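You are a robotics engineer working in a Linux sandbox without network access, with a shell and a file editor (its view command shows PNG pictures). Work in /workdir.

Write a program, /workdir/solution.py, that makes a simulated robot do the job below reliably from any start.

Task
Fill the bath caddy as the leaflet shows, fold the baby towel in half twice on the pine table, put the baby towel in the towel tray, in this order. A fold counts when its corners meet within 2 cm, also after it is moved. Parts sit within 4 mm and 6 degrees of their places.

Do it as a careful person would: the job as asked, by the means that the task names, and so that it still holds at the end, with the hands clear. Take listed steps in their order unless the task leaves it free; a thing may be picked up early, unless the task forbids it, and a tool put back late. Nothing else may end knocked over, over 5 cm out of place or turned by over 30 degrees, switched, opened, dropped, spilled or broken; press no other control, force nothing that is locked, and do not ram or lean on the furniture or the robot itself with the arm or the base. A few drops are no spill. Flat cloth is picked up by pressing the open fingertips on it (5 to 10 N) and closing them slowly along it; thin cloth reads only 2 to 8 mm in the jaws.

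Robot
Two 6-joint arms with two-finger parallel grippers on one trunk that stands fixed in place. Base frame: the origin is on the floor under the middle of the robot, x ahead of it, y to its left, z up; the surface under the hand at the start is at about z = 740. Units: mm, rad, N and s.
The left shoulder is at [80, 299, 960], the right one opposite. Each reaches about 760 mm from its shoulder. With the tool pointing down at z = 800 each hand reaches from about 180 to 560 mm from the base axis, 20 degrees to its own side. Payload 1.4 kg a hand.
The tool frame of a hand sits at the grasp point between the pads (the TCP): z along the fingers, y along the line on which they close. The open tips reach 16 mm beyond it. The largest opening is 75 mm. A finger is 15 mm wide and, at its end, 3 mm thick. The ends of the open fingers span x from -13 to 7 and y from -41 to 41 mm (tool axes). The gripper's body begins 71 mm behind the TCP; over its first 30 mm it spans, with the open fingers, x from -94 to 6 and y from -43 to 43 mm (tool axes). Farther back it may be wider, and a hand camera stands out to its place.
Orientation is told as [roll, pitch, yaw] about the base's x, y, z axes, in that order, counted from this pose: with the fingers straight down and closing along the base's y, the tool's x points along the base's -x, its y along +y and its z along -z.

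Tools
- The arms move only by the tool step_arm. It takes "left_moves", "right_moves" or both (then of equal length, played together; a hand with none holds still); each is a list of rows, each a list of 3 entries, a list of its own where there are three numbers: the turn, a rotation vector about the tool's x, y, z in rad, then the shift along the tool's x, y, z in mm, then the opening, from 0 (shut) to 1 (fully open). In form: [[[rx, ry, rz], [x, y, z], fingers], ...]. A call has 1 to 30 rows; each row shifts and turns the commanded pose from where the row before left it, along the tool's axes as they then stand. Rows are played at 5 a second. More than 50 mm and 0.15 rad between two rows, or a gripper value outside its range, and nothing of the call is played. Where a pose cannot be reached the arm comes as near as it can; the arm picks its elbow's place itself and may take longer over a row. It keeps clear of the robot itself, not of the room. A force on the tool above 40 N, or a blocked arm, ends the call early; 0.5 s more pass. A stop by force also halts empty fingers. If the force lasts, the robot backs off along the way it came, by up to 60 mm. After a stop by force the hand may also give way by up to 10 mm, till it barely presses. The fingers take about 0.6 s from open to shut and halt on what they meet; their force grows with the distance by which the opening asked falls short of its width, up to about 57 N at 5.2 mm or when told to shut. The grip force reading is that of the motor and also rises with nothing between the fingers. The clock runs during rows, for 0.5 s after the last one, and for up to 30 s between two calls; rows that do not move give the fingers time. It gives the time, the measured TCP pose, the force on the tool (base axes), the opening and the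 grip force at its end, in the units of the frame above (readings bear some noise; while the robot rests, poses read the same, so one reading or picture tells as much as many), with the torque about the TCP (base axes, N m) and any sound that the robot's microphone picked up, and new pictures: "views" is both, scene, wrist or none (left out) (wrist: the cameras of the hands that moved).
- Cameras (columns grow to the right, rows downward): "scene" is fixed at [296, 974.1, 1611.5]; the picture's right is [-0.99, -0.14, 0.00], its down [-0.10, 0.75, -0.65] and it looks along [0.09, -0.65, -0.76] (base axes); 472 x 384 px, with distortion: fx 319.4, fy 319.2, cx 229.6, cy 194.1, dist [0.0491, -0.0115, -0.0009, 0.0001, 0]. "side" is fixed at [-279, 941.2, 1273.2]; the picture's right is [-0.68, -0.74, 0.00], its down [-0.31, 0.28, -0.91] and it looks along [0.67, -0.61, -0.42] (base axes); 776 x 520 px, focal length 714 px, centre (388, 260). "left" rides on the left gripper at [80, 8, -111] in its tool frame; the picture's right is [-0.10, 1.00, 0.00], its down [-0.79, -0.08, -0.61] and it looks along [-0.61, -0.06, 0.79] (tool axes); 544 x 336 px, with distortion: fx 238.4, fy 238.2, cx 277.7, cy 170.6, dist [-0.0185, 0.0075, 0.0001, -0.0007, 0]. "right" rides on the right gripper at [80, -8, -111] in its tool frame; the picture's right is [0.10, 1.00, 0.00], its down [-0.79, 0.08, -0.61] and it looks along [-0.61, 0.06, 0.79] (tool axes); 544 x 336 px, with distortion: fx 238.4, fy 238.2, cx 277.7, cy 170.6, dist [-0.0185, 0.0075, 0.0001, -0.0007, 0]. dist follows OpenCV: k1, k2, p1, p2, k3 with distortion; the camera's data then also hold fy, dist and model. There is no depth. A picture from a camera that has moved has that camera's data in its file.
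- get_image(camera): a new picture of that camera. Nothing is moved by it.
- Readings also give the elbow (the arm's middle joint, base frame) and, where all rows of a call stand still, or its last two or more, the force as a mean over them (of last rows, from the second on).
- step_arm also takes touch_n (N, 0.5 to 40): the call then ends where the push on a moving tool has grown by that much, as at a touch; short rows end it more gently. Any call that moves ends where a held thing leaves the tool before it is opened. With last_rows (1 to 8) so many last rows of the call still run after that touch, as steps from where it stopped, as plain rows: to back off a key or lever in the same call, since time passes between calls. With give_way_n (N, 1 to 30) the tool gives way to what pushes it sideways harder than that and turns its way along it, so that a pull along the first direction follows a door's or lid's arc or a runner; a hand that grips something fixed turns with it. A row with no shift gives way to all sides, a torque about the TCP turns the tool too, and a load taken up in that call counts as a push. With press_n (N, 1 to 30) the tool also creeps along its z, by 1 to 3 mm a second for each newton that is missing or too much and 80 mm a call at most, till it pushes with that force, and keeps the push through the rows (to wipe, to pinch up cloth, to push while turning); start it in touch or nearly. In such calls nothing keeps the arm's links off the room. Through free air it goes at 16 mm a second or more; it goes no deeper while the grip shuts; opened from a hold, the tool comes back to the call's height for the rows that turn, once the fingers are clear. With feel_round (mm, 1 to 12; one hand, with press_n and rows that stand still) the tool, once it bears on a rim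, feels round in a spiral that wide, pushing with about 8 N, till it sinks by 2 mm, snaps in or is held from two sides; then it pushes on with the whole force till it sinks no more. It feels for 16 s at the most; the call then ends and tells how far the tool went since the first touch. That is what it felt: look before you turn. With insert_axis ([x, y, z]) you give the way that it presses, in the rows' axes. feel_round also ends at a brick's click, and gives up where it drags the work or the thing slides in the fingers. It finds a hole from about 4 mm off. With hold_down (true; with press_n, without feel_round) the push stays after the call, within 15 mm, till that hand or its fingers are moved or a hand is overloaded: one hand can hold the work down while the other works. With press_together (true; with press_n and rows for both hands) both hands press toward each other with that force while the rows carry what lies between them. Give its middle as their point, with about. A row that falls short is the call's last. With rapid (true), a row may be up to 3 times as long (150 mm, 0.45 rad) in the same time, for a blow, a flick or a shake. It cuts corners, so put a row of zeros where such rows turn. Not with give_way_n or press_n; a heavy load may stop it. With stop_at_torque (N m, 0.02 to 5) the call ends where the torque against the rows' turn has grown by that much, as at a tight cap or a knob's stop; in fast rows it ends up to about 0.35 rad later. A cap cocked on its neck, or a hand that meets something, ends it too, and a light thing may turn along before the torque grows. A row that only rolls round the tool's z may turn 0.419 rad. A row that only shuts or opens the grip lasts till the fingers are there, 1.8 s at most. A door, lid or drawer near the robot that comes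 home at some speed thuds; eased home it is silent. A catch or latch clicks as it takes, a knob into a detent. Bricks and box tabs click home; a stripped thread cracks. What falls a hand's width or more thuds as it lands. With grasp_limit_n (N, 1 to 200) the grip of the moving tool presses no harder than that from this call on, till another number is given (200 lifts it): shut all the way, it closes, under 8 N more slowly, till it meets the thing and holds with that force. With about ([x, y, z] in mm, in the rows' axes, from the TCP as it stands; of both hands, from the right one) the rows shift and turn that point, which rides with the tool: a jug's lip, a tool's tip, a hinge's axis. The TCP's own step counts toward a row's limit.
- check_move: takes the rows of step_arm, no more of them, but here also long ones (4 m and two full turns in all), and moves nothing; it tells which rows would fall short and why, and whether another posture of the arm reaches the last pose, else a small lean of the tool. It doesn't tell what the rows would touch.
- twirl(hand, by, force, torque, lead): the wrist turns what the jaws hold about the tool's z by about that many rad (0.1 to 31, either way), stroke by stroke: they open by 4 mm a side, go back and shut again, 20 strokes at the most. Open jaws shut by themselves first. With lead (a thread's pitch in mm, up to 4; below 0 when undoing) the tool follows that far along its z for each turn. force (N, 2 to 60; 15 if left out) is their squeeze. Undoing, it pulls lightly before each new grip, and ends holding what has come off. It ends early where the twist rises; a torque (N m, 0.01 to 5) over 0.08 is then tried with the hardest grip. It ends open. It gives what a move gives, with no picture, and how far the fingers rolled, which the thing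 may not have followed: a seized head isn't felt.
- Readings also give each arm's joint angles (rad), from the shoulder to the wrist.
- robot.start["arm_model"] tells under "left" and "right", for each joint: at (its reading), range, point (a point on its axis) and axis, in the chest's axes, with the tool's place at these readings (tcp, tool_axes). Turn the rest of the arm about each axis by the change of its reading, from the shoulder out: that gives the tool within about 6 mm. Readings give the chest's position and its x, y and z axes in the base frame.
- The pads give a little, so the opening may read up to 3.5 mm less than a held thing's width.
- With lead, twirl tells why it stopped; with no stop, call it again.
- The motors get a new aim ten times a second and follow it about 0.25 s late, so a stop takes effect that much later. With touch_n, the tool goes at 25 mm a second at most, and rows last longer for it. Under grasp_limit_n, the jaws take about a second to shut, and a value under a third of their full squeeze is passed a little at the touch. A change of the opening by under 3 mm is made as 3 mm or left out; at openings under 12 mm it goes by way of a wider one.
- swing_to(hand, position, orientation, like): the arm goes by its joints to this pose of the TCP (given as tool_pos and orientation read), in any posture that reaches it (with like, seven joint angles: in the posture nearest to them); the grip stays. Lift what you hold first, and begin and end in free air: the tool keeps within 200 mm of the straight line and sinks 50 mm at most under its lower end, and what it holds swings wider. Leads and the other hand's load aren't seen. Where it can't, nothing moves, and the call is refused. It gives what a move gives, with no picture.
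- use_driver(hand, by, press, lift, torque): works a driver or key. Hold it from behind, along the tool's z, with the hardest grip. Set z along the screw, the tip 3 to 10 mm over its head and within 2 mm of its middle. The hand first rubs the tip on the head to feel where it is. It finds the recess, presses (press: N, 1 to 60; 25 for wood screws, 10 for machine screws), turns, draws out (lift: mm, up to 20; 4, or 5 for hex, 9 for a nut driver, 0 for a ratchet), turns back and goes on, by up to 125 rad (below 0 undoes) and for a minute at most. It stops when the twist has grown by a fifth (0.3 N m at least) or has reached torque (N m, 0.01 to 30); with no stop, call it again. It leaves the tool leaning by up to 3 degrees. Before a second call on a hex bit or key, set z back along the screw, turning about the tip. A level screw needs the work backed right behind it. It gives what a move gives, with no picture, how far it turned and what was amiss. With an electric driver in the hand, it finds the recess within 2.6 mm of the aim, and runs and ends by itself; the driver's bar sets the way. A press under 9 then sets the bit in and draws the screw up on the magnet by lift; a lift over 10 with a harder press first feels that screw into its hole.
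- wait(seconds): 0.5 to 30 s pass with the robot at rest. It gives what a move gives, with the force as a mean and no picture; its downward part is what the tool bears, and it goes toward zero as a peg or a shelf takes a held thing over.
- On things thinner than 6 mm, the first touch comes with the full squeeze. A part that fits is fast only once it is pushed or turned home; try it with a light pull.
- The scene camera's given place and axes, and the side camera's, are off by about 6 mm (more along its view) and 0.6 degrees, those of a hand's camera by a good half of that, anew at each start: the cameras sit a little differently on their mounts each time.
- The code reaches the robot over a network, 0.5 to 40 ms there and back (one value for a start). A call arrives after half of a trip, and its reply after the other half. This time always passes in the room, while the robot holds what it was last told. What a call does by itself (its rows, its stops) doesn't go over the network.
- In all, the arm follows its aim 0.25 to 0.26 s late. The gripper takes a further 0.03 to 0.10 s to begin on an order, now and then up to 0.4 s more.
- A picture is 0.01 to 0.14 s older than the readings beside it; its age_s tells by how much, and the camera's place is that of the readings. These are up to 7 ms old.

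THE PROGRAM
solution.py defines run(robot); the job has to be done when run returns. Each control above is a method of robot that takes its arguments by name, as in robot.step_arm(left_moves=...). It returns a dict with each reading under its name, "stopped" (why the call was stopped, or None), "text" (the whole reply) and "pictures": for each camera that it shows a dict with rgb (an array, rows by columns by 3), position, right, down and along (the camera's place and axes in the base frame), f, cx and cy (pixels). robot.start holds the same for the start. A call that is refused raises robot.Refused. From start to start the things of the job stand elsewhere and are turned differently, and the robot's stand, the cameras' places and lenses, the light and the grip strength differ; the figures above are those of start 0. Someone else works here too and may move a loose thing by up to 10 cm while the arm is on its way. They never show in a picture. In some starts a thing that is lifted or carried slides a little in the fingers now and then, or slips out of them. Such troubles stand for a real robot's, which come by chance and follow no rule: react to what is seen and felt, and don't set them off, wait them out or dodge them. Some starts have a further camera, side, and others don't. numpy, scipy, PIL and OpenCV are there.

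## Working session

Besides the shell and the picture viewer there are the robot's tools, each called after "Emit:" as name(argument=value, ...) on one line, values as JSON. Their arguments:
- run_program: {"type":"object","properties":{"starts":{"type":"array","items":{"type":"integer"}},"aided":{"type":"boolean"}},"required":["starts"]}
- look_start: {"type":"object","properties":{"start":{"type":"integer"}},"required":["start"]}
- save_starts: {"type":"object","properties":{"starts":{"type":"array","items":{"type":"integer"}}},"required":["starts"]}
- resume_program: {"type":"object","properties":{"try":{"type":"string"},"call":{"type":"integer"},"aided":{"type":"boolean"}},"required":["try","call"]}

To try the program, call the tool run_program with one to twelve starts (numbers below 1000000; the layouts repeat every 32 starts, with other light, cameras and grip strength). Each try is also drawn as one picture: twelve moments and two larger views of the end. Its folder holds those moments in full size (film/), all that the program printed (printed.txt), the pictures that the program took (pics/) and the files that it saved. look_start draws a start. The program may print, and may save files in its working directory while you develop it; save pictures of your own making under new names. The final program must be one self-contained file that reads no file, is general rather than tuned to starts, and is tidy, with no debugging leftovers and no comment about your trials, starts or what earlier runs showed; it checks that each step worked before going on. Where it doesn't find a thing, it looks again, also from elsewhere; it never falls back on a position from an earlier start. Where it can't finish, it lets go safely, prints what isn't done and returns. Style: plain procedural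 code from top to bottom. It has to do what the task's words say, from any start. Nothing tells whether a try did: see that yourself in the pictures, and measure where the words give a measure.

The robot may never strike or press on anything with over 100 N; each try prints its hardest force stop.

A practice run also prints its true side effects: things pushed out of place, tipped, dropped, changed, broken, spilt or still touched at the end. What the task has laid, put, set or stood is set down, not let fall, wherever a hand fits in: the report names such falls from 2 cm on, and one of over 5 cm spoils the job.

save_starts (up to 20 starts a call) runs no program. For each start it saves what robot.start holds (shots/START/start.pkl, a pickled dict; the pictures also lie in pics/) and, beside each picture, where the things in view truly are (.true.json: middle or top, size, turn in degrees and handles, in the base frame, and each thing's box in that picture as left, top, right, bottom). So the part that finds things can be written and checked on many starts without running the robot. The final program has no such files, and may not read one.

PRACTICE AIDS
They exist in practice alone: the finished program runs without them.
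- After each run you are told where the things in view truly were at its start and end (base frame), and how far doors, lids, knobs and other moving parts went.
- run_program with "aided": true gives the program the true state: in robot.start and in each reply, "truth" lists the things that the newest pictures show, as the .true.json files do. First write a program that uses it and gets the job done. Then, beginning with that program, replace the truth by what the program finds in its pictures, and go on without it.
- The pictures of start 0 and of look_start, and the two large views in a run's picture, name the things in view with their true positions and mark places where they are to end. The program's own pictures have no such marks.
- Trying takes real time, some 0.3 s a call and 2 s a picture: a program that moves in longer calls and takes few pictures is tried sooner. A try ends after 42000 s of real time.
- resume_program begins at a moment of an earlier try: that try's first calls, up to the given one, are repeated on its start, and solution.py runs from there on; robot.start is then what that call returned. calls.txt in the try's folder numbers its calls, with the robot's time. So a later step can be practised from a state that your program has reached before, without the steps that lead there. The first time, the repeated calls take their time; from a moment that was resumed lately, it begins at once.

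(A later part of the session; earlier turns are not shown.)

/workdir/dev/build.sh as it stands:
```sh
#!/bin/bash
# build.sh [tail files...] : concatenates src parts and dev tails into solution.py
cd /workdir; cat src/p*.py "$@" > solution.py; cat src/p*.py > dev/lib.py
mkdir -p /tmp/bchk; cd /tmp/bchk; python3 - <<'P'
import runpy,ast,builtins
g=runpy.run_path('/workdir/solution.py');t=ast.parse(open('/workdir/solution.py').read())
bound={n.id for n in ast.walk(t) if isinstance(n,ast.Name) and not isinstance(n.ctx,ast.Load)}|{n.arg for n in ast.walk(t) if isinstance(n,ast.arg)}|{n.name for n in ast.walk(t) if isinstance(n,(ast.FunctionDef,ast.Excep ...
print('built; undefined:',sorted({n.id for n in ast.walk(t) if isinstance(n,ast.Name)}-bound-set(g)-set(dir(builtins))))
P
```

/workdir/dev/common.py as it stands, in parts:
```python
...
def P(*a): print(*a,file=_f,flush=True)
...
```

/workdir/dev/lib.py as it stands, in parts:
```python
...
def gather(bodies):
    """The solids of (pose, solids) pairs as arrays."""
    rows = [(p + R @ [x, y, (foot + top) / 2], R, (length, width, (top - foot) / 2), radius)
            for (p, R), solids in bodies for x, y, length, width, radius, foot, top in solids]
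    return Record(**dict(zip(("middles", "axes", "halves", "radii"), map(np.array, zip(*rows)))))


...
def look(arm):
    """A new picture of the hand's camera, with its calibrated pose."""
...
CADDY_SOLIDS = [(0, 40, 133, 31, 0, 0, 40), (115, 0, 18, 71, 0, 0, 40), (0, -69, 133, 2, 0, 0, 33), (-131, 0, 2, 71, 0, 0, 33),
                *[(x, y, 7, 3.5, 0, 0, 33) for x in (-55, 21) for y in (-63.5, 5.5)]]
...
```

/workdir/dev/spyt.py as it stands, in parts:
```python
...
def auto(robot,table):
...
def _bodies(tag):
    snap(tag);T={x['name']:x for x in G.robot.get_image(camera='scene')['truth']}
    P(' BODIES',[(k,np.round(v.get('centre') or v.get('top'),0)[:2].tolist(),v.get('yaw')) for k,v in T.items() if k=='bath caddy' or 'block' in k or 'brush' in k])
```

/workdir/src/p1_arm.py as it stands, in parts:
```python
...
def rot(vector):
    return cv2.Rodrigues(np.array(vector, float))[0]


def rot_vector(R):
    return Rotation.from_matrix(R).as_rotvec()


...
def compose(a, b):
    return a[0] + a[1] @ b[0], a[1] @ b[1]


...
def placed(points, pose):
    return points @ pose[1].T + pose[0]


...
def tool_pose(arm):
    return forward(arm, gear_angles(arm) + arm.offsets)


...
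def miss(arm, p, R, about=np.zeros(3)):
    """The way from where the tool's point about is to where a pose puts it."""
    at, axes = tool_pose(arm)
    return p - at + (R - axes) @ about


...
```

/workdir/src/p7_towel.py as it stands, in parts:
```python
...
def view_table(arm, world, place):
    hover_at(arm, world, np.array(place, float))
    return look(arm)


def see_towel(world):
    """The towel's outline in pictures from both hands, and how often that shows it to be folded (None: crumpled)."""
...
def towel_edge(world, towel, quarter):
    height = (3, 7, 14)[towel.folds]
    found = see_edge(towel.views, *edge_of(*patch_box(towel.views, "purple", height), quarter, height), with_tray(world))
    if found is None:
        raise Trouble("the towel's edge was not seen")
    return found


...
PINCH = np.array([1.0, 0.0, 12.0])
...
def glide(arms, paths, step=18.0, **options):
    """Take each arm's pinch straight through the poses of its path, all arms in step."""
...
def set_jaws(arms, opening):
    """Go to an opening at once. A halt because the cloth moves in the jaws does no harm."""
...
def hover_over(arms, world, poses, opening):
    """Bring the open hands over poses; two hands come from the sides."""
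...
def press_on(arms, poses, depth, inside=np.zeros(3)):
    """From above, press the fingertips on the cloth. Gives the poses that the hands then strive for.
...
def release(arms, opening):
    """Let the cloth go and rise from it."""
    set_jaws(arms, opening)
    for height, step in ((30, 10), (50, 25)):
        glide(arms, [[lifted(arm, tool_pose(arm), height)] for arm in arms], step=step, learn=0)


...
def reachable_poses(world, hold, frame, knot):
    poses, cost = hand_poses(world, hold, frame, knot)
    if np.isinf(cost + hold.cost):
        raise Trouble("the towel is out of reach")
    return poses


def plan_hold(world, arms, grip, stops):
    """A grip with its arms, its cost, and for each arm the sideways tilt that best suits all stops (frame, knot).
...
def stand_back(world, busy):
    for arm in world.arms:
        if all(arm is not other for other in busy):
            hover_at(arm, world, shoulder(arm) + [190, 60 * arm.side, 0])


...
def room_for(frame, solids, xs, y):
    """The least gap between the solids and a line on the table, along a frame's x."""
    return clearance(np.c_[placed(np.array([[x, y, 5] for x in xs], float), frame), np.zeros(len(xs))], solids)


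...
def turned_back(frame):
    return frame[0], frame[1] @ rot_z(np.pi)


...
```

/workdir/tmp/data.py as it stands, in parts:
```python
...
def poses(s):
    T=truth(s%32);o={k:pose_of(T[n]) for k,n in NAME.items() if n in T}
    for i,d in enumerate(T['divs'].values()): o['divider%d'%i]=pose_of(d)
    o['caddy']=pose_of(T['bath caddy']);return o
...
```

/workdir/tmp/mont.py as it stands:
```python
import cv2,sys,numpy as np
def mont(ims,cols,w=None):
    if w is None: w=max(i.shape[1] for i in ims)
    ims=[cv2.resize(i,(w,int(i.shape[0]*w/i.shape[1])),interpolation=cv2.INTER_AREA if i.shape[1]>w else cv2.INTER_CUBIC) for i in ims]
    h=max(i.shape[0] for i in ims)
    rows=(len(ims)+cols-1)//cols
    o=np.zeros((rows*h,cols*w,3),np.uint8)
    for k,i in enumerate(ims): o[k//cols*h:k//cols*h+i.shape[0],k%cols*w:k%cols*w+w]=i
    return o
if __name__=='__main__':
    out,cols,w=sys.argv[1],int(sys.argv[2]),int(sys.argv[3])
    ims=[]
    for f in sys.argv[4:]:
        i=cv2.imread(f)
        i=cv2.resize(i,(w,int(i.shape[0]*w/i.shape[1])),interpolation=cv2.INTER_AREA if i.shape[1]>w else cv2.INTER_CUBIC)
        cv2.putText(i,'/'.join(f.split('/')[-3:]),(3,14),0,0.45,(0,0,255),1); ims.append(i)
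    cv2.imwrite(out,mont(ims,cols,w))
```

```bash
cd /workdir && sed -n 290,520p src/p7_towel.py
```

```text
    pressed = press_on(hold.arms, poses, hold.depth, np.clip(8 - gap, 0, 24) * inward)
    if hold.advance:
        shut_from_outside(hold.arms[0], pressed[0], hold.advance * (inward - 0.2 * UP), hold.opening)
    else:
        set_jaws(hold.arms, 0)
    if any(not hold.least < arm.width < hold.least + 9 for arm in hold.arms):
        raise Trouble("the towel's edge was not caught")
    return close[0]


def carry(world, hold, frame, knots):
    """Take the held edge through knots of a frame. Gives the level way by which each hand stays behind the last one."""
    paths = list(zip(*(reachable_poses(world, hold, frame, knot) for knot in knots)))
    glide(hold.arms, paths, learn=0)
    if any(arm.width < 0.6 * hold.least for arm in hold.arms):
        raise Trouble("the towel slipped out of the fingers")
    return np.array([miss(arm, *path[-1], PINCH) for arm, path in zip(hold.arms, paths)]) * [1, 1, 0]


# ---------------------------------------------------------- folding the towel
# The first fold leaves the top layer a little to the left, because the second
# fold takes more cloth from its outer layer than from its inner one.

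SINGLE = Record(opening=36.0, start=(24, 0, 0, 0.1), depth=9.0, advance=0, least=1.2, upright=12, splay=0.15, apart=237.0, taut=253.0)
DOUBLE = Record(opening=44.0, start=(34, 0, 0, 0.4), depth=9.0, advance=17, least=3.0, upright=50, splay=0, apart=0, taut=0)
FOURFOLD = Record(opening=56.0, start=(38, 0, 0, 0.3), depth=9.0, advance=20, least=6.0, upright=20, splay=0, apart=0, taut=0)
OPEN_TIPS = Record(opening=70.0, upright=20, splay=0, apart=0, taut=0)
FINGER_ROOM = 50.0
STAGGER = 12.5
HEM = 21.5
SHORTFALL = 4.5
SQUARED = -51.0
CLEAR_OF_TRUNK = 230.0


def slide_out(world, towel, distance):
    """Press the open fingertips on the flat towel's far end and draw it away from the robot."""
    frame = compose(towel.frame, (np.array([towel.size[0] / 2 - 75, 18, 0]), rot_z(np.pi / 2)))
    ends = [(frame, (0, 0, 0, 0)), ((frame[0] + [distance, 0, 0], frame[1]), (0, 0, 0, 0))]
    flat = Record(**{**vars(SINGLE), "apart": 0.0, "splay": 0.0})
    hold = min((plan_hold(world, [arm], flat, ends) for arm in world.arms), key=lambda hold: hold.cost)
    start, end = (reachable_poses(world, hold, *stop) for stop in ends)
    stand_back(world, hold.arms)
    hover_over(hold.arms, world, start, hold.opening)
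    press_on(hold.arms, start, 6)
    glide(hold.arms, [[(end[0][0] - 6 * UP, end[0][1])]], step=8, learn=0)
    release(hold.arms, hold.opening)


def room_for(frame, solids, xs, y):
    """The least gap between the solids and a line on the table, along a frame's x."""
    return clearance(np.c_[placed(np.array([[x, y, 5] for x in xs], float), frame), np.zeros(len(xs))], solids)


def free_place(world, nearest):
    """A frame for the first fold's line, close to the nearest one possible, with room for the cloth and for a finger at its right."""
    solids = with_tray(world)
    rims = [(range(-20, 180, 10), 130 + STAGGER, 14), (range(-20, 180, 10), -130, 10), (range(65, 110, 10), -130, FINGER_ROOM)]

    def crowding(shift):
        frame = compose(nearest, (np.r_[shift, 0], np.eye(3)))
        lacks = [max(wanted - room_for(frame, solids, xs, y), 0) for xs, y, wanted in rims]
        return np.square(lacks) @ [1, 1, 0.15] + np.square(shift) @ [0.02, 0.01]
    return compose(nearest, (np.r_[min(product(range(0, 71, 10), range(-60, 61, 3)), key=crowding), 0], np.eye(3)))


def turned_back(frame):
    return frame[0], frame[1] @ rot_z(np.pi)


def ease_tray_aside(world, distance):
    """Make room beside the towel: the fingertips draw the tray a little to the right by its wall."""
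    arm, world.eased = world.arms[1], True
    frame = turned_back(see_tray(arm, world))
    stops = [(frame, (0, y, 21, 0)) for y in (60, 84 + distance, 70 + distance)]
    hold = plan_hold(world, [arm], OPEN_TIPS, stops)
    poses = [reachable_poses(world, hold, *stop)[0] for stop in stops]
    hover_over([arm], world, poses[:1], hold.opening)
    seen = tray_in(look(arm), world)
    if seen and np.linalg.norm(seen[0] - frame[0]) > 10:
        world.eased = False
        raise Trouble("the tray is not where it was")
    glide([arm], [poses], step=8, learn=0)
    release([arm], hold.opening)
    see_tray(arm, world)


def fold_away(world, towel):
    """The first fold: both hands take the near edge, draw the towel flat and lay that edge on the far one."""
    found = towel_edge(world, towel, 0)
    p, R = found[0]
    slant = SINGLE.apart / 2 * abs(R[1, 0])
    if p[0] - slant < CLEAR_OF_TRUNK:
        return slide_out(world, towel, CLEAR_OF_TRUNK + 25 - p[0] + slant)
    fold = free_place(world, (np.r_[(p + (CLEAR_OF_TRUNK + 42 + slant - p[0]) * R[:, 0])[:2], TABLE], R))
    room = room_for(fold, with_tray(world), range(65, 110, 10), -130)
    if room < FINGER_ROOM - 3 and not world.eased:
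        return ease_tray_aside(world, min(FINGER_ROOM + 20 - room, 32))
    far = compose(fold, (np.array([TOWEL_LENGTH / 2, 0, 3]), np.eye(3)))
    draw = [(max(CLEAR_OF_TRUNK + slant - fold[0][0], -65), 0, 25, 0), (-65, 0, 166, 0)]
    lay = np.array([(x, STAGGER, height, 0) for x, height in ((-169, 158), (-70.5, 88), (-26.5, 43))])
    hold = plan_hold(world, world.arms, SINGLE, [(found[0], SINGLE.start), (fold, draw[0]), (fold, draw[1]), (far, lay[-1])])
    edge = take_edge(world, hold, found)
    held = np.mean([placed(placed(PINCH, tool_pose(arm)), invert(edge))[0] for arm in hold.arms])
    carry(world, hold, edge, [(held, 0, 20, 0.05)])
    carry(world, hold, fold, draw)
    seen = see_edge([look(arm) for arm in hold.arms], turned_back(far), TOWEL_WIDTH / 2, with_tray(world), 45)
    if seen:
        corners = placed(np.array([[0, side * TOWEL_WIDTH / 2, 0] for side in (-1, 1)]), compose(invert(far), seen[0]))
        held_deeper = np.clip(6 - 1.3 * corners[:, 0].min(), 0, 18)
        lay[:, 0] -= held_deeper
        far = turned_back(seen[0])
    behind = carry(world, hold, far, lay[:2])
    behind[:, 1] = behind[:, 1].mean()
    hold.offsets = behind + [corner_offset(look(arm), turned_back(far), -arm.side, with_tray(world)) for arm in hold.arms]
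    carry(world, hold, far, lay[2:])
    release(hold.arms, 52)


def fold_aside(world, towel):
    """The second fold: one hand takes the middle of the right edge and lays it on the left one.
    The hand has to stay upright for that, so the right one may first draw the towel its way."""
    edge, half = found = towel_edge(world, towel, 1)
    solids, ways = with_tray(world), []
    room = room_for((edge[0], edge[1] @ rot_z(np.pi / 2)), solids, range(-30, 31, 10), 0)
    grip = Record(**{**vars(DOUBLE), "start": (34, 0, 0, np.interp(room, [22, 38], [0.1, 0.4]))})
    for arm, draw in [(world.arms[0], 0)] + [(world.arms[1], draw) for draw in range(0, 211, 30)]:
        left = compose(edge, (np.array([TOWEL_WIDTH + STAGGER - draw, 0, 0]), np.eye(3)))
        if draw and room_for((left[0], left[1] @ rot_z(np.pi / 2)), solids, range(-90, 91, 10), TOWEL_WIDTH / 2 + 6) < 38:
            break
        hold = plan_hold(world, [arm], grip, [(edge, grip.start), (left, (-HEM, 0, 52, -0.15))])
        ways.append((hold.cost + (draw / 200) ** 2, hold, draw, left))
    _, hold, draw, left = min(ways, key=lambda way: way[0])
    carry(world, hold, take_edge(world, hold, found), [(22, 0, 16, 0.35), (96 - draw - min(draw, 40), 0, 105, 0), (125 - draw, 0, 118, 0)])
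    seen = see_edge([look(hold.arms[0])], turned_back(left), half, solids, 45)
    left, longer = (turned_back(seen[0]), np.clip(seen[1] - half, -6, 6)) if seen else (left, 0)
    scoop = reachable_poses(world, hold, left, (-HEM, 0, 52, -0.15))[0][1][:, 2] @ left[1][:, 0]
    for x, height in ((-60, 90), (-HEM, 52)):
        hold.offsets = carry(world, hold, left, [(x + 20 * scoop, -longer - SHORTFALL, height, -0.15)])
    release(hold.arms, 52)


def put_in_tray(world, towel):
    """Take the folded towel by its back and draw it over the rim into the tray."""
    arm, across = world.arms[1], (np.zeros(3), rot_z(np.pi / 2))
    tray, found = compose(see_tray(arm, world), across), towel_edge(world, towel, 1)
    way = [(150, 0, 70, 0.3), (100, 0, 80, 0.3), (40, 0, 76, 0.3), (-25, 0, 52, 0.3), (-62, 0, 24, 0.2)]
    hold = plan_hold(world, [arm], FOURFOLD, [(found[0], FOURFOLD.start), (tray, way[0]), (tray, way[-1])])
    carry(world, hold, take_edge(world, hold, found), [(-15, 0, 22, 0.3)])
    carry(world, hold, tray, way[:2])
    seen = tray_in(look(arm), world)
    carry(world, hold, compose(seen, across) if seen else tray, way[2:])
    release([arm], arm.width + 22)


def see_in_tray(arm, world):
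    """From above, how far to the left of the tray's middle the towel's back lies; None if the towel isn't in there."""
    arm.grip = 0.0
    view = view_table(arm, world, (world.tray[0] - 65 * rot_z(heading(arm, world.tray[0]))[:, 0])[:2])
    tray, box = tray_in(view, world), patch_box([view], "purple", 22)
    if tray is None or box is None or np.abs(placed(box[0][0], invert(tray))[:2] / [40, 45]).max() > 1:
        return None
    y = placed(box[0][0], invert(tray))[1] - 66
    found, plain = cloth_ends(view, placed(np.array([[x, y, 18] for x in range(-10, 61, 5)]), tray), -tray[1][:, 1], 25, None)
    return y - (np.median(found[plain]) if plain.any() else 0)


def stroke_top(arm, world, back, height):
    """The top layer falls behind on its way over the rim. Stroke it forward, with the layers under it against the tray's wall."""
    frame = compose(world.tray, (np.zeros(3), rot_z(np.pi / 2)))
    knots = [(x, -25, height, 0) for x in (back + 9, SQUARED + 28)]
    hold = plan_hold(world, [arm], FOURFOLD, [(frame, knot) for knot in knots])
    first, last = (reachable_poses(world, hold, frame, knot)[0] for knot in knots)
    hover_over([arm], world, [first], 0)
    glide([arm], [[lifted(arm, first, 16)]], step=10, learn=0.6)
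    glide([arm], [[first]], step=4, learn=0)
    glide([arm], [[last]], step=5, learn=0)
    release([arm], 0)


def square_up(arm, world):
    """Tell whether the towel lies in the tray, and bring its layers together there."""
    for height in (24, 21, 18):
        back = see_in_tray(arm, world)
        if back is None or back > SQUARED:
            return back is not None
        stroke_top(arm, world, back, height)
    return see_in_tray(arm, world) is not None


def let_towel_go(world):
    """After a mishap, lower whatever is still held of the towel, let go and get clear."""
    low = [arm for arm in world.arms if tool_pose(arm)[0][2] < OVER_ALL + 60]
    holding = [arm for arm in low if holds(arm)]
    try:
        if holding:
            glide(holding, [[(np.r_[p[:2], min(p[2], TABLE + 55)], R)] for p, R in map(tool_pose, holding)], learn=0)
    except Trouble as trouble:
        print("While lowering the towel: %s" % trouble)
    try:
        if low:
            release(low, 44)
    except Trouble as trouble:
        print("While getting clear: %s" % trouble)


def fold_and_put_away(world):
    """Look how far the towel has got and do the next step, till it lies folded in the tray."""
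    see_tray(world.arms[1], world)
    for attempt in range(12):
        towel = see_towel(world)
        away = np.linalg.norm(towel.frame[0] - world.tray[0]) > 50
        if away and towel.folds is None:
            raise Trouble("the towel lies crumpled")
        try:
            if away:
                world.folds = towel.folds
                (fold_away, fold_aside, put_in_tray)[towel.folds](world, towel)
            if world.folds == 2 and square_up(world.arms[1], world):
                return
        except Trouble as trouble:
            print("While handling the towel: %s" % trouble)
            let_towel_go(world)
    raise Trouble("the towel could not be brought any further")
```

```bash
cd /workdir && cat dev/tail_wedge.py; cat tmp/gp.py; ls runs | grep -E '^0(79|8[0-9]|9[01])' | tr '\n' ' '; cat dev/common.py
```

```text
def run(robot):
    robot,L,Rt=auto(robot,[('079_start%d'%s,73) for s in (1,4,5)]);world=robot.extra;S=[]
    def tell(tag,pose):
        r=robot.last;tau=jac(L).T@np.r_[np.array(r['left_force'])/1000,r['left_ft_torque']];S.append((L.q-L.command,tau))
        P(tag,L.width,-miss(L,*pose,PINCH),rot_vector(tool_pose(L)[1]@pose[1].T)*100,r['left_force'])
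    try:
        towel=see_towel(world)
        edge,half=towel_edge(world,towel,3)
        ys=np.arange(12-half,half-12,4)
        crowd=[(world.caddy,CADDY_SOLIDS),*world.stands.values()]
        gaps,pose=min(((np.array([room_for(edge,gather([body]),[0],y) for y in ys]),body[0]) for body in crowd),key=lambda item:item[0].min())
        y=np.average(ys,weights=np.exp(-gaps/2.5))
        wall=turned_back(compose(edge,(np.array([-np.interp(y,ys,gaps),y,0]),np.eye(3))));n=wall[1][:,0]
        W=Record(**{**vars(WEDGE),'start':(-5,0,0,.3)})
        hold=plan_hold(world,[L],W,[(wall,W.start)]);poses=reachable_poses(world,hold,wall,hold.start)
        stand_back(world,[L]);hover_over([L],world,[(p-30*n,R) for p,R in poses],14)
        p,R=press_on([L],poses,3,-12*n)[0];tell('on',poses[0])
        K=np.array([80,80,80,10,10,10.]);base=L.command.copy()
        for N in (8,16,22):
            ff=jac(L)[:3].T@(-N*UP)/1000/K
            play([(L,[base+ff]*3,[L.grip]*3)]);tell(N,poses[0])
        way=R[:,1]*np.sign(R[2,1]);lead=L.command-motors_for(L,p,R)
        for o in (22,30,38,46,54):
            play([(L,[motors_for(L,p+way*(o-14)/2,R)+lead]*3,[o/75]*3)]);tell(o,(poses[0][0]+way*(o-14)/2,R));P(robot.last['left_finger_force']);_bodies('open')
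        look(L)
        back_out(L,90);_bodies('end')
        view_table(L,world,(wall[0]-[80,30,0])[:2])
    except Exception: P(traceback.format_exc()[-600:])
    d,t=np.array(S).transpose(1,0,2);P('K',(d*t).sum(0)/(d*d).sum(0))
from data import *
import json
for s in range(32):
    T={}
    for f in glob.glob('/workdir/shots/%d/pics/*.true.json'%s):
        d=json.load(open(f));d=d if isinstance(d,list) else d.get('things',d)
        for t in d: T.setdefault(t['name'],t)
    P=poses(s);c=np.array(T['baby towel']['own_corners'],float)
    def gaps(a,b,solid):
        pts=np.linspace(a,b,60);g=[clearance(np.array([[*p,0]]),gather([solid])) for p in pts];k=int(np.argmin(g));return '%4.0f@%3.0f'%(g[k],np.linalg.norm(pts[k]-a))
    th=leaflet_parts();tr=T['towel tray'];at=tr.get('top') or tr['centre']
    print(s,'caddy',gaps(c[0],c[3],(P['caddy'],[(0,0,133,71,0,0,40)])),'block',gaps(c[0],c[3],(P['brush'],[th[9].stand])),'tray',gaps(c[1],c[2],((np.array([at[0],at[1],740.]),rot_z(np.radians(tr['yaw']+90))),[TRAY_SOLID])),'c0',c[0].astype(int),'c3',c[3].astype(int),'caddy',P['caddy'][0][:2].astype(int),round(np.degrees(yaw_of(P['caddy'][1]))),'tray',at[:2],tr['yaw']+90)
079_start1 079_start18 079_start23 079_start26 079_start3 079_start30 079_start4 079_start5 080_start5 081_start5 082_start5 083_start1 084_start4 085_start5 086_start5 087_start5 088_start5 089_start5 090_start5 091_start1 091_start5 
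import pickle,time,sys,json
sys.path.insert(0,'/workdir/tmp')
np.set_printoptions(precision=1,suppress=True,linewidth=220)
_f=open('log.txt','w')
def P(*a): print(*a,file=_f,flush=True)
def TR(robot,cam='scene'):
    r=robot.get_image(camera=cam);return {t['name']:t for t in r['truth']}
def save_state(robot,L,Rt,extra=None):
    pickle.dump(([{k:v for k,v in vars(a).items() if k not in('robot','both')} for a in(L,Rt)],extra),open('state.pkl','wb'))
def load_state(robot,path):
    d,extra=pickle.load(open(path,'rb'));[x.setdefault('tilt',np.eye(3)) for x in d];return Record(robot=robot,**d[0]),Record(robot=robot,**d[1]),extra
def setup(robot):
    L,Rt=new_arms(robot)
    swing(Rt,motors_for(Rt,[300,-330,1000],tool_axes(0,.1)))
    cad=find_caddy(L);cad=calibrate(L,cad,[100,100,300],8)
    swing(L,motors_for(L,[200,600,1000],tool_axes(1.1,0)))
    c2=calibrate(Rt,cad,[.5,.5,2],7)
    swing(Rt,motors_for(Rt,[300,-330,1000],tool_axes(0,.1)))
    return L,Rt,cad
def corners(robot,cam='side'):
    t=TR(robot,cam)['baby towel'];return np.array(t['own_corners'],float)
def jac(arm):
    p,R,points,axes=chain(arm,arm.q);return np.vstack([np.cross(axes,p-points).T,axes.T])
class Cap(BaseException): pass
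class Counted:
    cap=1e9
    def __init__(s,r,n=0): s.r=r;s.n=n;s.start=r.start;s.Refused=r.Refused;s.arms=None;s.extra=None
    def __getattr__(s,k):
        f=getattr(s.r,k)
        def g(**kw):
            if s.n>s.cap: raise Cap()
            s.n+=1;s.last=f(**kw);return s.last
        return g
def mark(robot):
    pickle.dump(([{k:v for k,v in vars(a).items() if k not in('robot','both')} for a in robot.arms],Record(**{k:v for k,v in vars(robot.extra).items() if k!='arms'})),open('state%d.pkl'%robot.n,'wb'));return robot.n
def resume(robot,run,n):
    import os
    robot=Counted(robot,n);f='/workdir/runs/%s/state%d.pkl'%(run,n)
    L,Rt,robot.extra=load_state(robot,f if os.path.exists(f) else '/workdir/runs/%s/state.pkl'%run);robot.arms=L.both=Rt.both=[L,Rt];return robot,L,Rt
```

```bash
cd /workdir && cat runs/082_start5/log.txt | cut -c1-200 | tail -24; echo; cat runs/083_start1/log.txt | cut -c1-200| tail -20; cd tmp; python3 gp.py | awk '$1==1||$1==4||$1==5'; cat ../dev/spyt.py | head -50; cat ev.py
```

```text
22 13.3 [-1.6 -0.9  1.9] [-0.1  0.3 -1. ] [-4.3, 2.1, 27.6]
22 20.5 [-1.6 -1.1  2. ] [ 1.3  0.3 -1.5] [-0.7, 0.0, 27.8]
0.0
SNAP open 101 [288 199 743 292 -60 743 628 -33 743 620 196 743] 769.0 0.95
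 BODIES [('bath caddy', [470.0, 330.0], -90.0), ('baby hairbrush', [235.0, 258.0], -96.0), ('brush block', [266.0, 258.0], -96.0)]
30 27.7 [-3.6 -3.4  0.8] [ 1.7  0.8 -2.6] [4.7, -3.6, 28.1]
0.1
SNAP open 104 [289 203 743 292 -57 743 627 -33 743 619 197 743] 768.0 0.95
 BODIES [('bath caddy', [471.0, 335.0], -90.0), ('baby hairbrush', [235.0, 258.0], -96.0), ('brush block', [266.0, 258.0], -96.0)]
38 35.7 [-3.6 -5.5  0.8] [ 1.7  1.  -3.3] [4.0, -3.6, 28.1]
0.1
SNAP open 107 [293 208 743 292 -52 743 627 -34 743 618 198 743] 767.0 0.94
 BODIES [('bath caddy', [472.0, 340.0], -90.0), ('baby hairbrush', [235.0, 258.0], -96.0), ('brush block', [266.0, 258.0], -96.0)]
46 42.9 [-3.4 -7.9  0.8] [ 1.3  0.6 -4.2] [5.4, -6.2, 27.6]
0.1
SNAP open 110 [299 214 743 291 -45 743 626 -34 743 618 198 743] 767.0 0.94
 BODIES [('bath caddy', [473.0, 345.0], -88.0), ('baby hairbrush', [235.0, 258.0], -96.0), ('brush block', [266.0, 258.0], -96.0)]
54 50.2 [ -2.3 -10.    0.5] [ 0.7  0.3 -5.8] [3.8, -6.0, 28.1]
0.2
SNAP open 113 [303 219 743 290 -40 743 626 -36 743 617 199 743] 766.0 0.93
 BODIES [('bath caddy', [473.0, 351.0], -86.0), ('baby hairbrush', [235.0, 258.0], -96.0), ('brush block', [266.0, 258.0], -96.0)]
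SNAP end 118 [301 222 743 291 -38 743 624 -37 743 604 213 743] 763.0 0.94
 BODIES [('bath caddy', [473.0, 351.0], -86.0), ('baby hairbrush', [235.0, 258.0], -96.0), ('brush block', [266.0, 258.0], -96.0)]
K [80.1 82.2 76.8  7.7  8.5  9.8]

 BODIES [('bath caddy', [515.0, 324.0], -81.0), ('baby hairbrush', [310.0, 212.0], -81.0), ('brush block', [340.0, 220.0], -81.0)]
30 27.1 [ -5.6 -10.8   0.5] [-0.1  1.  -2.1] [4.4, -5.1, 27.4]
0.1
SNAP open 104 [269 186 743 280 -73 743 615 -36 743 602 192 743] 769.0 0.96
 BODIES [('bath caddy', [515.0, 325.0], -81.0), ('baby hairbrush', [310.0, 212.0], -81.0), ('brush block', [340.0, 220.0], -81.0)]
38 34.0 [ -5.  -16.5  -0.3] [-1.5  0.3 -2.5] [4.3, -5.6, 27.9]
0.0
SNAP open 107 [269 186 743 280 -73 743 615 -36 743 600 192 743] 769.0 0.95
 BODIES [('bath caddy', [516.0, 326.0], -81.0), ('baby hairbrush', [310.0, 212.0], -81.0), ('brush block', [340.0, 220.0], -81.0)]
46 41.2 [ -4.6 -21.6  -0.9] [-2.9 -0.1 -3.1] [4.6, -6.1, 27.9]
0.0
SNAP open 110 [269 186 743 280 -73 743 615 -36 743 598 192 743] 769.0 0.95
 BODIES [('bath caddy', [516.0, 327.0], -81.0), ('baby hairbrush', [310.0, 212.0], -81.0), ('brush block', [340.0, 220.0], -81.0)]
54 49.8 [ -3.8 -27.5  -1.4] [-5.3 -0.1 -3.5] [2.9, -7.0, 28.2]
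0.1
SNAP open 113 [270 187 743 280 -73 743 615 -36 743 595 192 743] 769.0 0.94
 BODIES [('bath caddy', [516.0, 329.0], -81.0), ('baby hairbrush', [310.0, 212.0], -81.0), ('brush block', [340.0, 220.0], -81.0)]
SNAP end 118 [270 187 743 280 -73 743 615 -36 743 599 194 743] 768.0 0.95
 BODIES [('bath caddy', [516.0, 329.0], -81.0), ('baby hairbrush', [310.0, 212.0], -81.0), ('brush block', [340.0, 220.0], -81.0)]
K [79.4 88.2 89.3  2.3 10.4  6.8]
1 caddy   -3@199 block    4@ 23 tray   85@ 86 c0 [269 186 743] c3 [604 191 743] caddy [515 324] -81 tray [474.0, -237.0] 3.0
4 caddy   27@337 block   -4@ 17 tray   77@313 c0 [225 191 748] c3 [561 172 743] caddy [539 335] -95 tray [491.0, -267.0] 33.0
5 caddy   -3@119 block   33@ 28 tray  109@251 c0 [289 198 743] c3 [623 194 743] caddy [469 328] -89 tray [469.0, -257.0] 10.0

# ---- dev logging for the towel
import functools,traceback
G.last=None;G.keep=True
def tw(T): return next((t for t in T if t['name']=='baby towel'),None)
def snap(tag,cam=None):
    T=G.robot.get_image(camera=cam or ('side' if 'side' in G.robot.start['pictures'] or G.side else 'scene'))['truth'];t=tw(T) or tw(G.robot.get_image(camera='scene')['truth'])
    G.T={x['name']:x for x in T}
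    if t is None: P('SNAP',tag,'unseen');return
    c=np.array(t['own_corners'],float);G.c=c;G.t=t
    P('SNAP',tag,mark(G.robot),c.ravel().astype(int),t['top_z'],t.get('lies_open'));return c
G.side=False
def _edge(r,views,edge,half,*a):
    t=tw(G.truth)
    if r is None or t is None: P(' EDGE',G.robot.n,None if r is None else (r[0][0],r[1]));return
    (p,R),h=r;c=placed(np.array(t['own_corners'],float),invert((p,R)))
    P(' EDGE',G.robot.n,p[:2],'yaw %.1f half %.1f'%(np.degrees(wrap(yaw_of(R),np.pi/2)),h),'moved',placed(p,invert(edge))[:2],'true',[(k,int(round(x[0])),int(round(x[1]))) for k,x in enumerate(c) if abs(x[0])<50])
spy('see_edge',_edge)
spy('see_towel',lambda r,*a:P(' BOX',G.robot.n,r.frame[0][:2],'%.1f'%np.degrees(yaw_of(r.frame[1])),r.size,r.folds))
def _tray(r,*a):
    t=next((t for t in G.truth if t['name']=='towel tray'),None)
    if t and 'top' not in t: P(t);t['top']=t['centre']
    if t and not hasattr(G,'tray0'): G.tray0=np.array(t['top'],float)
    P('TRAY',G.robot.n,r[0][:2],'yaw %.1f'%np.degrees(yaw_of(r[1])),t and (r[0][:2]-t['top'][:2],round(np.degrees(wrap(yaw_of(r[1])-np.radians(t['yaw']+90),np.pi)),1)))
spy('tray_in',lambda r,*a:_tray(r) if r else P('TRAY none',G.robot.n))
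def _press(r,arms,poses,d): G.press=[(a.hand[0],-miss(a,*p,PINCH),p[1][:2,2]*100) for a,p in zip(arms,poses)]
spy('press_on',lambda r,arms,poses,d,inside=0:(_press(r,arms,poses,d),np.any(inside) and P('TUCK',np.linalg.norm(inside))))
def _take(r,world,hold,*a): P(' GRIP',G.robot.n,[a.width for a in hold.arms],np.round(hold.asides,2).tolist(),hold.arms[0].hand[0],'s%.2f'%hold.start[3],'d%s'%sys._getframe(2).f_locals.get('draw','') if len(hold.arms)==1 else '','c%.1f'%hold.cost,G.press);snap('grip')
spy('take_edge',_take)
spy('release',None,lambda arms,o:P(' pre',mark(G.robot)))
def _glide(r,arms,paths,**k): G.last=[(a.hand[0],a.width,-miss(a,*path[-1],PINCH),path[-1][1][:2,2]*100) for a,path in zip(arms,paths)]
spy('glide',_glide)
def _carry(r,*a,**k): P(' CARRY',G.robot.n,G.last);snap('carry')
G.quiet=False
spy('carry',lambda r,*a,**k:None if G.quiet else _carry(r))
spy('free_place',lambda r,w,n:P(' lane',r[0][:2],placed(r[0],invert(n))[:2]))
def rel(tag):
    c=snap(tag);e=c[0]-c[3] if tag=='flat' else None
    P('REL',tag,((c[:3]-c[3])[:,:2]).ravel().astype(int) if tag!='fold1' else np.r_[(c[0]-c[3])[:2],(c[1]-c[2])[:2]].astype(int),'z',(c[:,2]-740).astype(int),'max %.0f'%(max(np.linalg.norm((a-b)[:2]) for a in c for b in c) if tag!='fold1' else max(np.linalg.norm((c[0]-c[3])[:2]),np.linalg.norm((c[1]-c[2])[:2]))))
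def true_world(robot,cad):
    T=robot.get_image(camera='scene')['truth'];things=leaflet_parts();N={'soap':'baby soap','duck':'little duck','thermometer':'bath thermometer','hairbrush':'baby hairbrush'}
    divs=[t for t in T if t['name']=='caddy divider'];D={t['name']:t for t in T}
    for th in things:
        t=(divs.pop() if divs else None) if 'divider' in th.name else D.get(N.get(th.name,th.name))
        if t:
            R=rot_z(np.radians(t['yaw']));th.pose=(np.array([*t['centre'][:2],t['foot_top_z'][0]],float)-(R[:,0]*3 if 'brush' in th.name else 0),R)
    return Record(caddy=cad,things=things,leaflet=None,stands={t.name:(t.pose,[t.stand]) for t in things if t.stand and t.pose},doubted=False,tray=None,stood=[])
def auto(robot,table):
    p=np.r_[robot.start['left_tool_pos'],robot.start['right_tool_pos']];best=None
    for run,n in table:
# ev.py RUN:n ... : hand views with true corners
from data import *
from mont import mont
ims=[]
for arg in sys.argv[1:]:
    run,idx=arg.split(':');run=run.replace('_','_start')
    for n in idx.split(','):
        v,T=pickle.load(open('/workdir/runs/%s/v%s.pkl'%(run,n),'rb'));v=unpack(v);im=v.rgb[...,::-1].copy()
        t=next((t for t in T if t['name']=='baby towel'),None)
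        for k,q in enumerate(project(v,np.array(t['own_corners'],float))): cv2.circle(im,tuple(int(x) for x in q.clip(-999,999)),2,[(0,255,0),(0,255,255),(0,0,255),(255,255,255)][k],-1)
        im=im[::-1,::-1].copy();cv2.putText(im,arg.split(':')[0]+' '+n,(5,15),0,.5,(0,0,255));ims.append(im)
cv2.imwrite('a.png',mont(ims,2))
```

```bash
cd /workdir && sed -n 50,80p dev/spyt.py; grep -n "_bodies" dev/*.py | head -3; cat src/p1b_solids.py; grep -n "stand" src/p4_things.py; grep -n "CADDY_SOLIDS" -A4 src/p4_things.py | head -12; sed -n 1,60p src/p5_plan.py
```

```text
    for run,n in table:
        r,L,Rt=resume(robot,run,n);d=np.linalg.norm(np.r_[forward(as_drawn(L),L.q)[0],forward(as_drawn(Rt),Rt.q)[0]]-p)
        if best is None or d<best[0]: best=(d,r,L,Rt,run,n)
    P('resumed',round(best[0],1),best[4:]);G.robot=best[1];G.side=True
    try: G.robot.get_image(camera='side')
    except Exception: G.side=False
    G.robot.extra.arms=list(best[2:4]);G.keep=True
    return best[1:4]
def in_tray(tag):
    T=G.robot.get_image(camera='scene')['truth'];trs=[x for x in T if x['name']=='towel tray'] or [G.T.get('towel tray')];tr=trs[0];t=G.t
    if tr is None: return P('notray')
    at=np.array(tr.get('top') or tr['centre'],float);yaw=tr['yaw']+90
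    F=(at,rot_z(wrap(np.radians(yaw),np.pi)));b=placed(np.array(t['corners'],float),invert(F));c=placed(G.c,invert(F))
    P('TRAYFIT',tag,'box',b[:,:2].min(0).astype(int),b[:,:2].max(0).astype(int),'centre',placed(np.array(t['centre']),invert(F)).astype(int),'rel',(c[:3]-c[3])[:,:2].astype(int).ravel(),'tray moved',(at-G.tray0)[:2],'' if 'top' in tr else trs)
def _stage(k):
    def before(world,towel): P('STAGE',k,mark(G.robot));G.n0=G.robot.n
    def after(r,world,towel):
        rel(['fold1','fold2','tray'][k])
        if k==2: in_tray('end');P('INTRAY',mark(G.robot))
    spy(['fold_away','fold_aside','put_in_tray'][k],after,before)
for k in range(3): _stage(k)
spy('see_in_tray',lambda r,*a:P('ENDS',G.robot.n,np.round([r or 0],1)))
spy('stroke_top',lambda r,*a:(P(' stroke',G.stroke),rel('jog'),in_tray('jog')))
spy('let_towel_go',lambda r,w:snap('after'),lambda w:(P('TROUBLE',G.robot.n,sys.exc_info()[1]),snap('trouble')))
spy('fold_and_put_away',None,lambda w:(setattr(G,'thing',None),snap('flat')))
spy('release',None,lambda *a:setattr(G,'stroke',G.last))
spy('corner_offset',lambda r,view,edge,side,s:tw(G.truth) and P(' CORNER',G.robot.n,r[:2],min((((np.array(c)-placed(np.array([0,side*130,0]),edge)-r)[:2]) for c in tw(G.truth)['own_corners']),key=np.linalg.norm)))
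def variant(table):
    f='/workdir/tmp/variant.txt';k=int(open(f).read());open(f,'w').write(str(k+1));P('VARIANT',table[k%len(table)]);return table[k%len(table)]

def _bodies(tag):
dev/spy_unsnag.py:1:spy('lift_off',lambda r,*a:_bodies('lifted'),lambda w,b,g,s,way:(P('LIFT',G.robot.n,s,'gap %.1f'%sys._getframe(2).f_locals['gaps'].min()),_bodies('lift')))
dev/spyt.py:80:def _bodies(tag):
dev/tail_wedge.py:25:            play([(L,[motors_for(L,p+way*(o-14)/2,R)+lead]*3,[o/75]*3)]);tell(o,(poses[0][0]+way*(o-14)/2,R));P(robot.last['left_finger_force']);_bodies('open')


# -------------------------------------------------------------------- solids
# A solid is a rounded box: the x and y of its middle, its half length and width,
# its corner radius, its foot and its top.

def gather(bodies):
    """The solids of (pose, solids) pairs as arrays."""
    rows = [(p + R @ [x, y, (foot + top) / 2], R, (length, width, (top - foot) / 2), radius)
            for (p, R), solids in bodies for x, y, length, width, radius, foot, top in solids]
    return Record(**dict(zip(("middles", "axes", "halves", "radii"), map(np.array, zip(*rows)))))


def clearance(spheres, solids):
    """The least gap between any sphere and any solid."""
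    over = np.abs((spheres[None, :, :3] - solids.middles[:, None]) @ solids.axes) - solids.halves[:, None]
    x, y, z = over[..., 0] + solids.radii[:, None], over[..., 1] + solids.radii[:, None], over[..., 2]
    side = np.hypot(x.clip(0), y.clip(0)) + np.minimum(np.maximum(x, y), 0) - solids.radii[:, None]
    return (np.hypot(side.clip(0), z.clip(0)) + np.minimum(np.maximum(side, z), 0) - spheres[:, 3]).min()


def screened(eye, points, solids):
    """Which points a solid hides from an eye."""
    if solids is None:
        return np.zeros(len(points), bool)
    start, way = (eye - solids.middles)[:, None] @ solids.axes, (points - eye) @ solids.axes + 1e-9
    a, b = (-solids.halves[:, None] - start) / way, (solids.halves[:, None] - start) / way
    enter, leave = np.minimum(a, b).max(2), np.maximum(a, b).min(2)
    return ((enter < leave) & (enter < 1) & (enter > 0)).any(0)
6:# A thing with a socket stands in a hole; a flat one is set square by the jaws.
14:    traits = dict(dict(alike=YAWS, socket=False, flat=False, rim=34.0, foot=0.0, stand=None, squeeze=35.0, sway=(12, 8, 25), releases=[], fallen=[rot_x(np.pi / 2)]), **traits)
28:                     [((0, 0, 35), 14, 4, ACROSS_X, 0)], alike=2, socket=True, rim=27.0, foot=6.0, stand=(0, 0, 9, 28, 0, -6, 15),
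33:    """The release of a thing that stands on one long edge of its foot."""
60:                  alike=1, socket=True, sway=(50, 25, 25), foot=5.0, stand=(0, 31, 22, 52, 0, -5, 27), fallen=[rot_y(-np.pi / 2), rot_y(np.pi / 2)]),
62:                  [((0, 0, 60), 12, 13, ANY_WAY, 0), ((0, 0, 88), 12, 13, ANY_WAY, 2)], socket=True, foot=5.0, stand=(0, 0, 22, 22, 22, -5, 27))]
129:    """The best fit of a thing anywhere on the table, standing (tip is no turn) or tipped over, or None."""
130:    standing = tip[2, 2] > 0.9
131:    lift = thing.foot if standing else -(thing.points @ tip[2]).min()
134:    yaws = np.linspace(0, 2 * np.pi / (thing.alike if standing else 1), 1 if standing and thing.alike == YAWS else YAWS, endpoint=False)
147:    fits = [fit_resting(views, thing, pose, 10, gather(others + [(pose, [thing.stand])]) if standing and thing.stand else solids)
65:CADDY_SOLIDS = [(0, 40, 133, 31, 0, 0, 40), (115, 0, 18, 71, 0, 0, 40), (0, -69, 133, 2, 0, 0, 33), (-131, 0, 2, 71, 0, 0, 33),
66-                *[(x, y, 7, 3.5, 0, 0, 33) for x in (-55, 21) for y in (-63.5, 5.5)]]
67-LEAFLET_SLOPE = 0.47
68-LEAFLET_SOLID = (100, 0, 100, 212, 0, 0, 300)
69-ROBOT_SOLIDS = [(40, 0, 135, 450, 0, 780, 878), (60, 300, 55, 55, 50, 860, 1000), (60, -300, 55, 55, 50, 860, 1000)]


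# ------------------------------------------------------------------ planning

LEANS = np.arange(-1.3, 1.31, 0.1)
APPROACH = 70.0
GRIP_GAP, RELEASE_GAP = 7.0, 2.0
PALM = np.array([[x, y, -70, 17] for x in (-79, -56, -32, -9) for y in (-28, 0, 28)] + [[-44, 0, z, 33] for z in (-100, -130, -166)]
                + [[x, 8, -125, 16] for x in (5, 30, 55)] + [[88, 8, -118, 23]], float)


def finger_spheres(opening):
    """Spheres (x, y, z, radius) that fill the two fingers."""
    spheres = []
    for z in (14.5, 10, 5, 0, -6, -13, -21, -30, -40, -52):
        radius = np.interp(z, [-47, -27, -7, 3, 16], [23, 15, 9, 6, 3]) / 2
        back = np.interp(z, [-48, -42, -33, -7, 16], [-93, -63, -45, -23, -5])
        spheres += [[x, side * (opening / 2 + radius), z, radius] for side in (1, -1)
                    for x in np.linspace(back + radius, 7 - radius, int((7 - back) / max(2 * radius, 7)) + 2)]
    return np.array(spheres)


def hand_spheres(opening):
    return np.vstack([finger_spheres(opening), PALM])


def arm_spheres(arm, q, spheres):
    """The tool's spheres and those of the wrist and forearm, in the room."""
    p, R, points, axes = chain(arm, q + arm.offsets)
    links = [[*points[4] - 63 * axes[4], 42], [*points[3], 48], [*0.7 * points[3] + 0.3 * points[2], 45]]
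    return np.vstack([np.c_[spheres[:, :3] @ R.T + p, spheres[:, 3]], links])


def bodies(world, but=()):
    """The pose and solids of all that is known to stand about."""
    found = [((np.zeros(3), np.eye(3)), ROBOT_SOLIDS), (world.caddy, CADDY_SOLIDS), *world.stands.values()]
    if world.leaflet is not None:
        found.append(((world.leaflet[0], world.leaflet[1] @ rot_y(np.arctan(LEAFLET_SLOPE))), [LEAFLET_SOLID]))
    return found + [(thing.pose, thing.solids) for thing in world.things
                    if thing.pose is not None and all(thing is not other for other in but)]


def obstacles(world, but=()):
    return gather(bodies(world, but))


def in_caddy(world, point):
    return np.abs(placed(point, invert(world.caddy))[:2] / [133, 71]).max() < 1


def grip_gap(world, thing):
    """How far from each side of a thing the open jaws come down."""
    return 4.0 if in_caddy(world, thing.pose[0]) and not thing.socket else GRIP_GAP


def lowest(spheres):
    return (spheres[:, 2] - spheres[:, 3]).min()


def grasps_of(thing):
```

```bash
cd /workdir && sed -n 80,90p dev/spyt.py; cat > dev/tail_x.py <<'E'
def run(robot):
    robot,L,Rt=auto(robot,[('079_start1',73),('079_start5',73),('119_start36',689)]);world=robot.extra
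    def tell(tag,pose):
        r=robot.last
        P(tag,L.width,-miss(L,*pose,PINCH),rot_vector(tool_pose(L)[1]@pose[1].T)*100,r['left_force'],r['left_ft_torque'])
    try:
        towel=see_towel(world)
        edge,half=towel_edge(world,towel,3)
        ys=np.arange(12-half,half-12,4)
        crowd=[(world.caddy,CADDY_SOLIDS),*world.stands.values()]
        gaps,pose=min(((np.array([room_for(edge,gather([body]),[0],y) for y in ys]),body[0]) for body in crowd),key=lambda item:item[0].min())
        y=np.average(ys,weights=np.exp(-gaps/1.5))
        P('gap',gaps.min(),y,ys[gaps.argmin()])
        wall=compose(edge,(np.array([-np.interp(y,ys,gaps),y,0]),np.eye(3)));n=wall[1][:,0];P(wall[0])
        W=Record(opening=30.,upright=20,splay=0,apart=0,taut=0,start=(47,0,0,0))
        hold=plan_hold(world,[L],W,[(wall,W.start)]);poses=reachable_poses(world,hold,wall,hold.start);P(hold.cost,hold.asides)
        stand_back(world,[L]);hover_over([L],world,poses,30)
        p,R=press_on([L],poses,9,8*n)[0];tell('on',poses[0]);_bodies('on')
        set_jaws([L],0);tell('shut',poses[0]);_bodies('shut')
        at=placed(PINCH,(p,R))
        def tilted(a):
            Q=rot(-a*wall[1][:,1])@R;return at-Q@PINCH,Q
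        for a in (.2,.4,.55,.7):
            glide([L],[[tilted(a)]],step=10,learn=0);tell(a,tilted(a));_bodies('tilt')
        look(L)
        at=at+15*n
        glide([L],[[tilted(0)]],step=10,learn=0);tell(0,tilted(0));_bodies('back')
        release([L],30);_bodies('end')
        view_table(L,world,(wall[0]-[80,30,0])[:2]);P(robot.n)
    except Exception: P(traceback.format_exc()[-600:])
E
dev/build.sh dev/common.py dev/spy.py dev/spyt.py dev/tail_x.py; grep -n "STAGE\|flat" runs/119_start36/log.txt | head -4 | cut -c1-150; ls runs/119_start36/state*
```

```text
def _bodies(tag):
    snap(tag);T={x['name']:x for x in G.robot.get_image(camera='scene')['truth']}
    P(' BODIES',[(k,np.round(v.get('centre') or v.get('top'),0)[:2].tolist(),v.get('yaw')) for k,v in T.items() if k=='bath caddy' or 'block' in k or 'brush' in k])
built; undefined: ['RESUME']
252:SNAP flat 689 [234 189 747 216 -66 743 552 -55 743 561 172 743] 770.0 0.95
255:STAGE 0 709
261:STAGE 0 736
runs/119_start36/state110.pkl
runs/119_start36/state155.pkl
runs/119_start36/state241.pkl
runs/119_start36/state312.pkl
runs/119_start36/state383.pkl
runs/119_start36/state433.pkl
runs/119_start36/state481.pkl
runs/119_start36/state51.pkl
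runs/119_start36/state522.pkl
runs/119_start36/state570.pkl
runs/119_start36/state619.pkl
runs/119_start36/state689.pkl
runs/119_start36/state709.pkl
runs/119_start36/state716.pkl
runs/119_start36/state720.pkl
runs/119_start36/state736.pkl
runs/119_start36/state749.pkl
runs/119_start36/state751.pkl
runs/119_start36/state753.pkl
runs/119_start36/state759.pkl
runs/119_start36/state765.pkl
runs/119_start36/state769.pkl
```

Emit:
resume_program(try="079_start5", call=73, aided=true)

```text
start 5: the program ran to its end; ended at 137 s after 17 calls; force stops 0; side effects: none; picture: runs/120_start5/film.png
truly, at the start (base frame, mm): bath caddy middle [469.0, 328.0, 760.0], turned -89.0 degrees; bath foam bottle middle [634.0, 426.0, 802.0], turned -35.0 degrees; shampoo bottle middle [381.0, 678.0, 799.0], turned -38.0 degrees; body milk bottle middle [454.0, 510.0, 794.0], turned 0.0 degrees; massage oil bottle middle [525.0, 513.0, 789.0], turned 46.0 degrees; caddy divider middle [292.0, 632.0, 769.0], turned -107.0 degrees; caddy divider middle [277.0, 582.0, 769.0], turned -107.0 degrees; baby soap middle [284.0, 479.0, 752.0], turned -9.0 degrees; cream jar middle [466.0, 585.0, 763.0], turned -153.0 degrees; little duck middle [333.0, 367.0, 764.0], turned 167.0 degrees; baby hairbrush middle [235.0, 258.0, 805.0], turned -96.0 degrees; bath thermometer middle [297.0, 254.0, 797.0], turned -96.0 degrees; baby towel middle [458.0, 71.0, 745.0], its own corners [[289.0, 198.0, 743.0], [292.0, -60.0, 743.0], [628.0, -32.0, 743.0], [623.0, 194.0, 743.0]], 95% lying open; pine table top [595.0, 200.0, 740.0], turned -90.0 degrees; towel tray top [469.0, -257.0, 744.0], turned -80.0 degrees; brush block middle [266.0, 258.0, 756.0], turned -96.0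 degrees
truly, at the end (base frame, mm): bath caddy middle [469.0, 328.0, 760.0], turned -89.0 degrees; bath foam bottle middle [634.0, 426.0, 802.0], turned -35.0 degrees; shampoo bottle middle [381.0, 678.0, 799.0], turned -38.0 degrees; body milk bottle middle [454.0, 510.0, 794.0], turned 0.0 degrees; massage oil bottle middle [525.0, 513.0, 789.0], turned 46.0 degrees; caddy divider middle [292.0, 632.0, 769.0], turned -107.0 degrees; caddy divider middle [277.0, 582.0, 769.0], turned -107.0 degrees; baby soap middle [284.0, 479.0, 752.0], turned -9.0 degrees; cream jar middle [466.0, 585.0, 763.0], turned -153.0 degrees; little duck middle [333.0, 367.0, 764.0], turned 167.0 degrees; baby hairbrush middle [235.0, 258.0, 805.0], turned -96.0 degrees; bath thermometer middle [297.0, 254.0, 797.0], turned -96.0 degrees; baby towel middle [458.0, 71.0, 745.0], its own corners [[289.0, 198.0, 743.0], [292.0, -60.0, 743.0], [628.0, -32.0, 743.0], [623.0, 194.0, 743.0]], 95% lying open; pine table top [595.0, 200.0, 740.0], turned -90.0 degrees; towel tray top [469.0, -257.0, 744.0], turned -80.0 degrees; brush block middle [266.0, 258.0, 756.0], turned -96.0 degrees
```

```bash
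cd /workdir && cut -c1-220 runs/120_start5/log.txt
```

```text
resumed 0.2 ('079_start5', 73)
 BOX 90 [463.8  74. ] 1.8 [358.  258.5] 0
 EDGE 90 [457.3 193.6] yaw -1.7 half 167.4 moved [14.  -3.2] true [(0, 1, -168), (3, -5, 166)]
gap -0.3444235215539919 -27.075537159709476 -51.42346754963586
[430.2 195.2 743. ]
Traceback (most recent call last):
  File "solution.py", line 2478, in run
    hold=plan_hold(world,[L],W,[(wall,W.start)]);poses=reachable_poses(world,hold,wall,hold.start);P(hold.cost,hold.asides)
                                                       ~~~~~~~~~~~~~~~^^^^^^^^^^^^^^^^^^^^^^^^^^^^
  File "solution.py", line 1943, in reachable_poses
    raise Trouble("the towel is out of reach")
<run_path>.Trouble: the towel is out of reach
```

```bash
cd /workdir && python3 - <<'E'
s=open('dev/tail_x.py').read()
s=s.replace("wall=compose(edge,(np.array([-np.interp(y,ys,gaps),y,0]),np.eye(3)));n=wall[1][:,0]","wall=turned_back(compose(edge,(np.array([-np.interp(y,ys,gaps),y,0]),np.eye(3))));n=-wall[1][:,0]")
s=s.replace("start=(47,0,0,0)","start=(-15,0,0,0)").replace("rot(-a*wall[1][:,1])","rot(a*wall[1][:,1])").replace("np.exp(-gaps/1.5)","np.exp(-gaps/1.)")
open('dev/tail_x.py','w').write(s)
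E
dev/build.sh dev/common.py dev/spy.py dev/spyt.py dev/tail_x.py
```

```text
built; undefined: ['RESUME']
```

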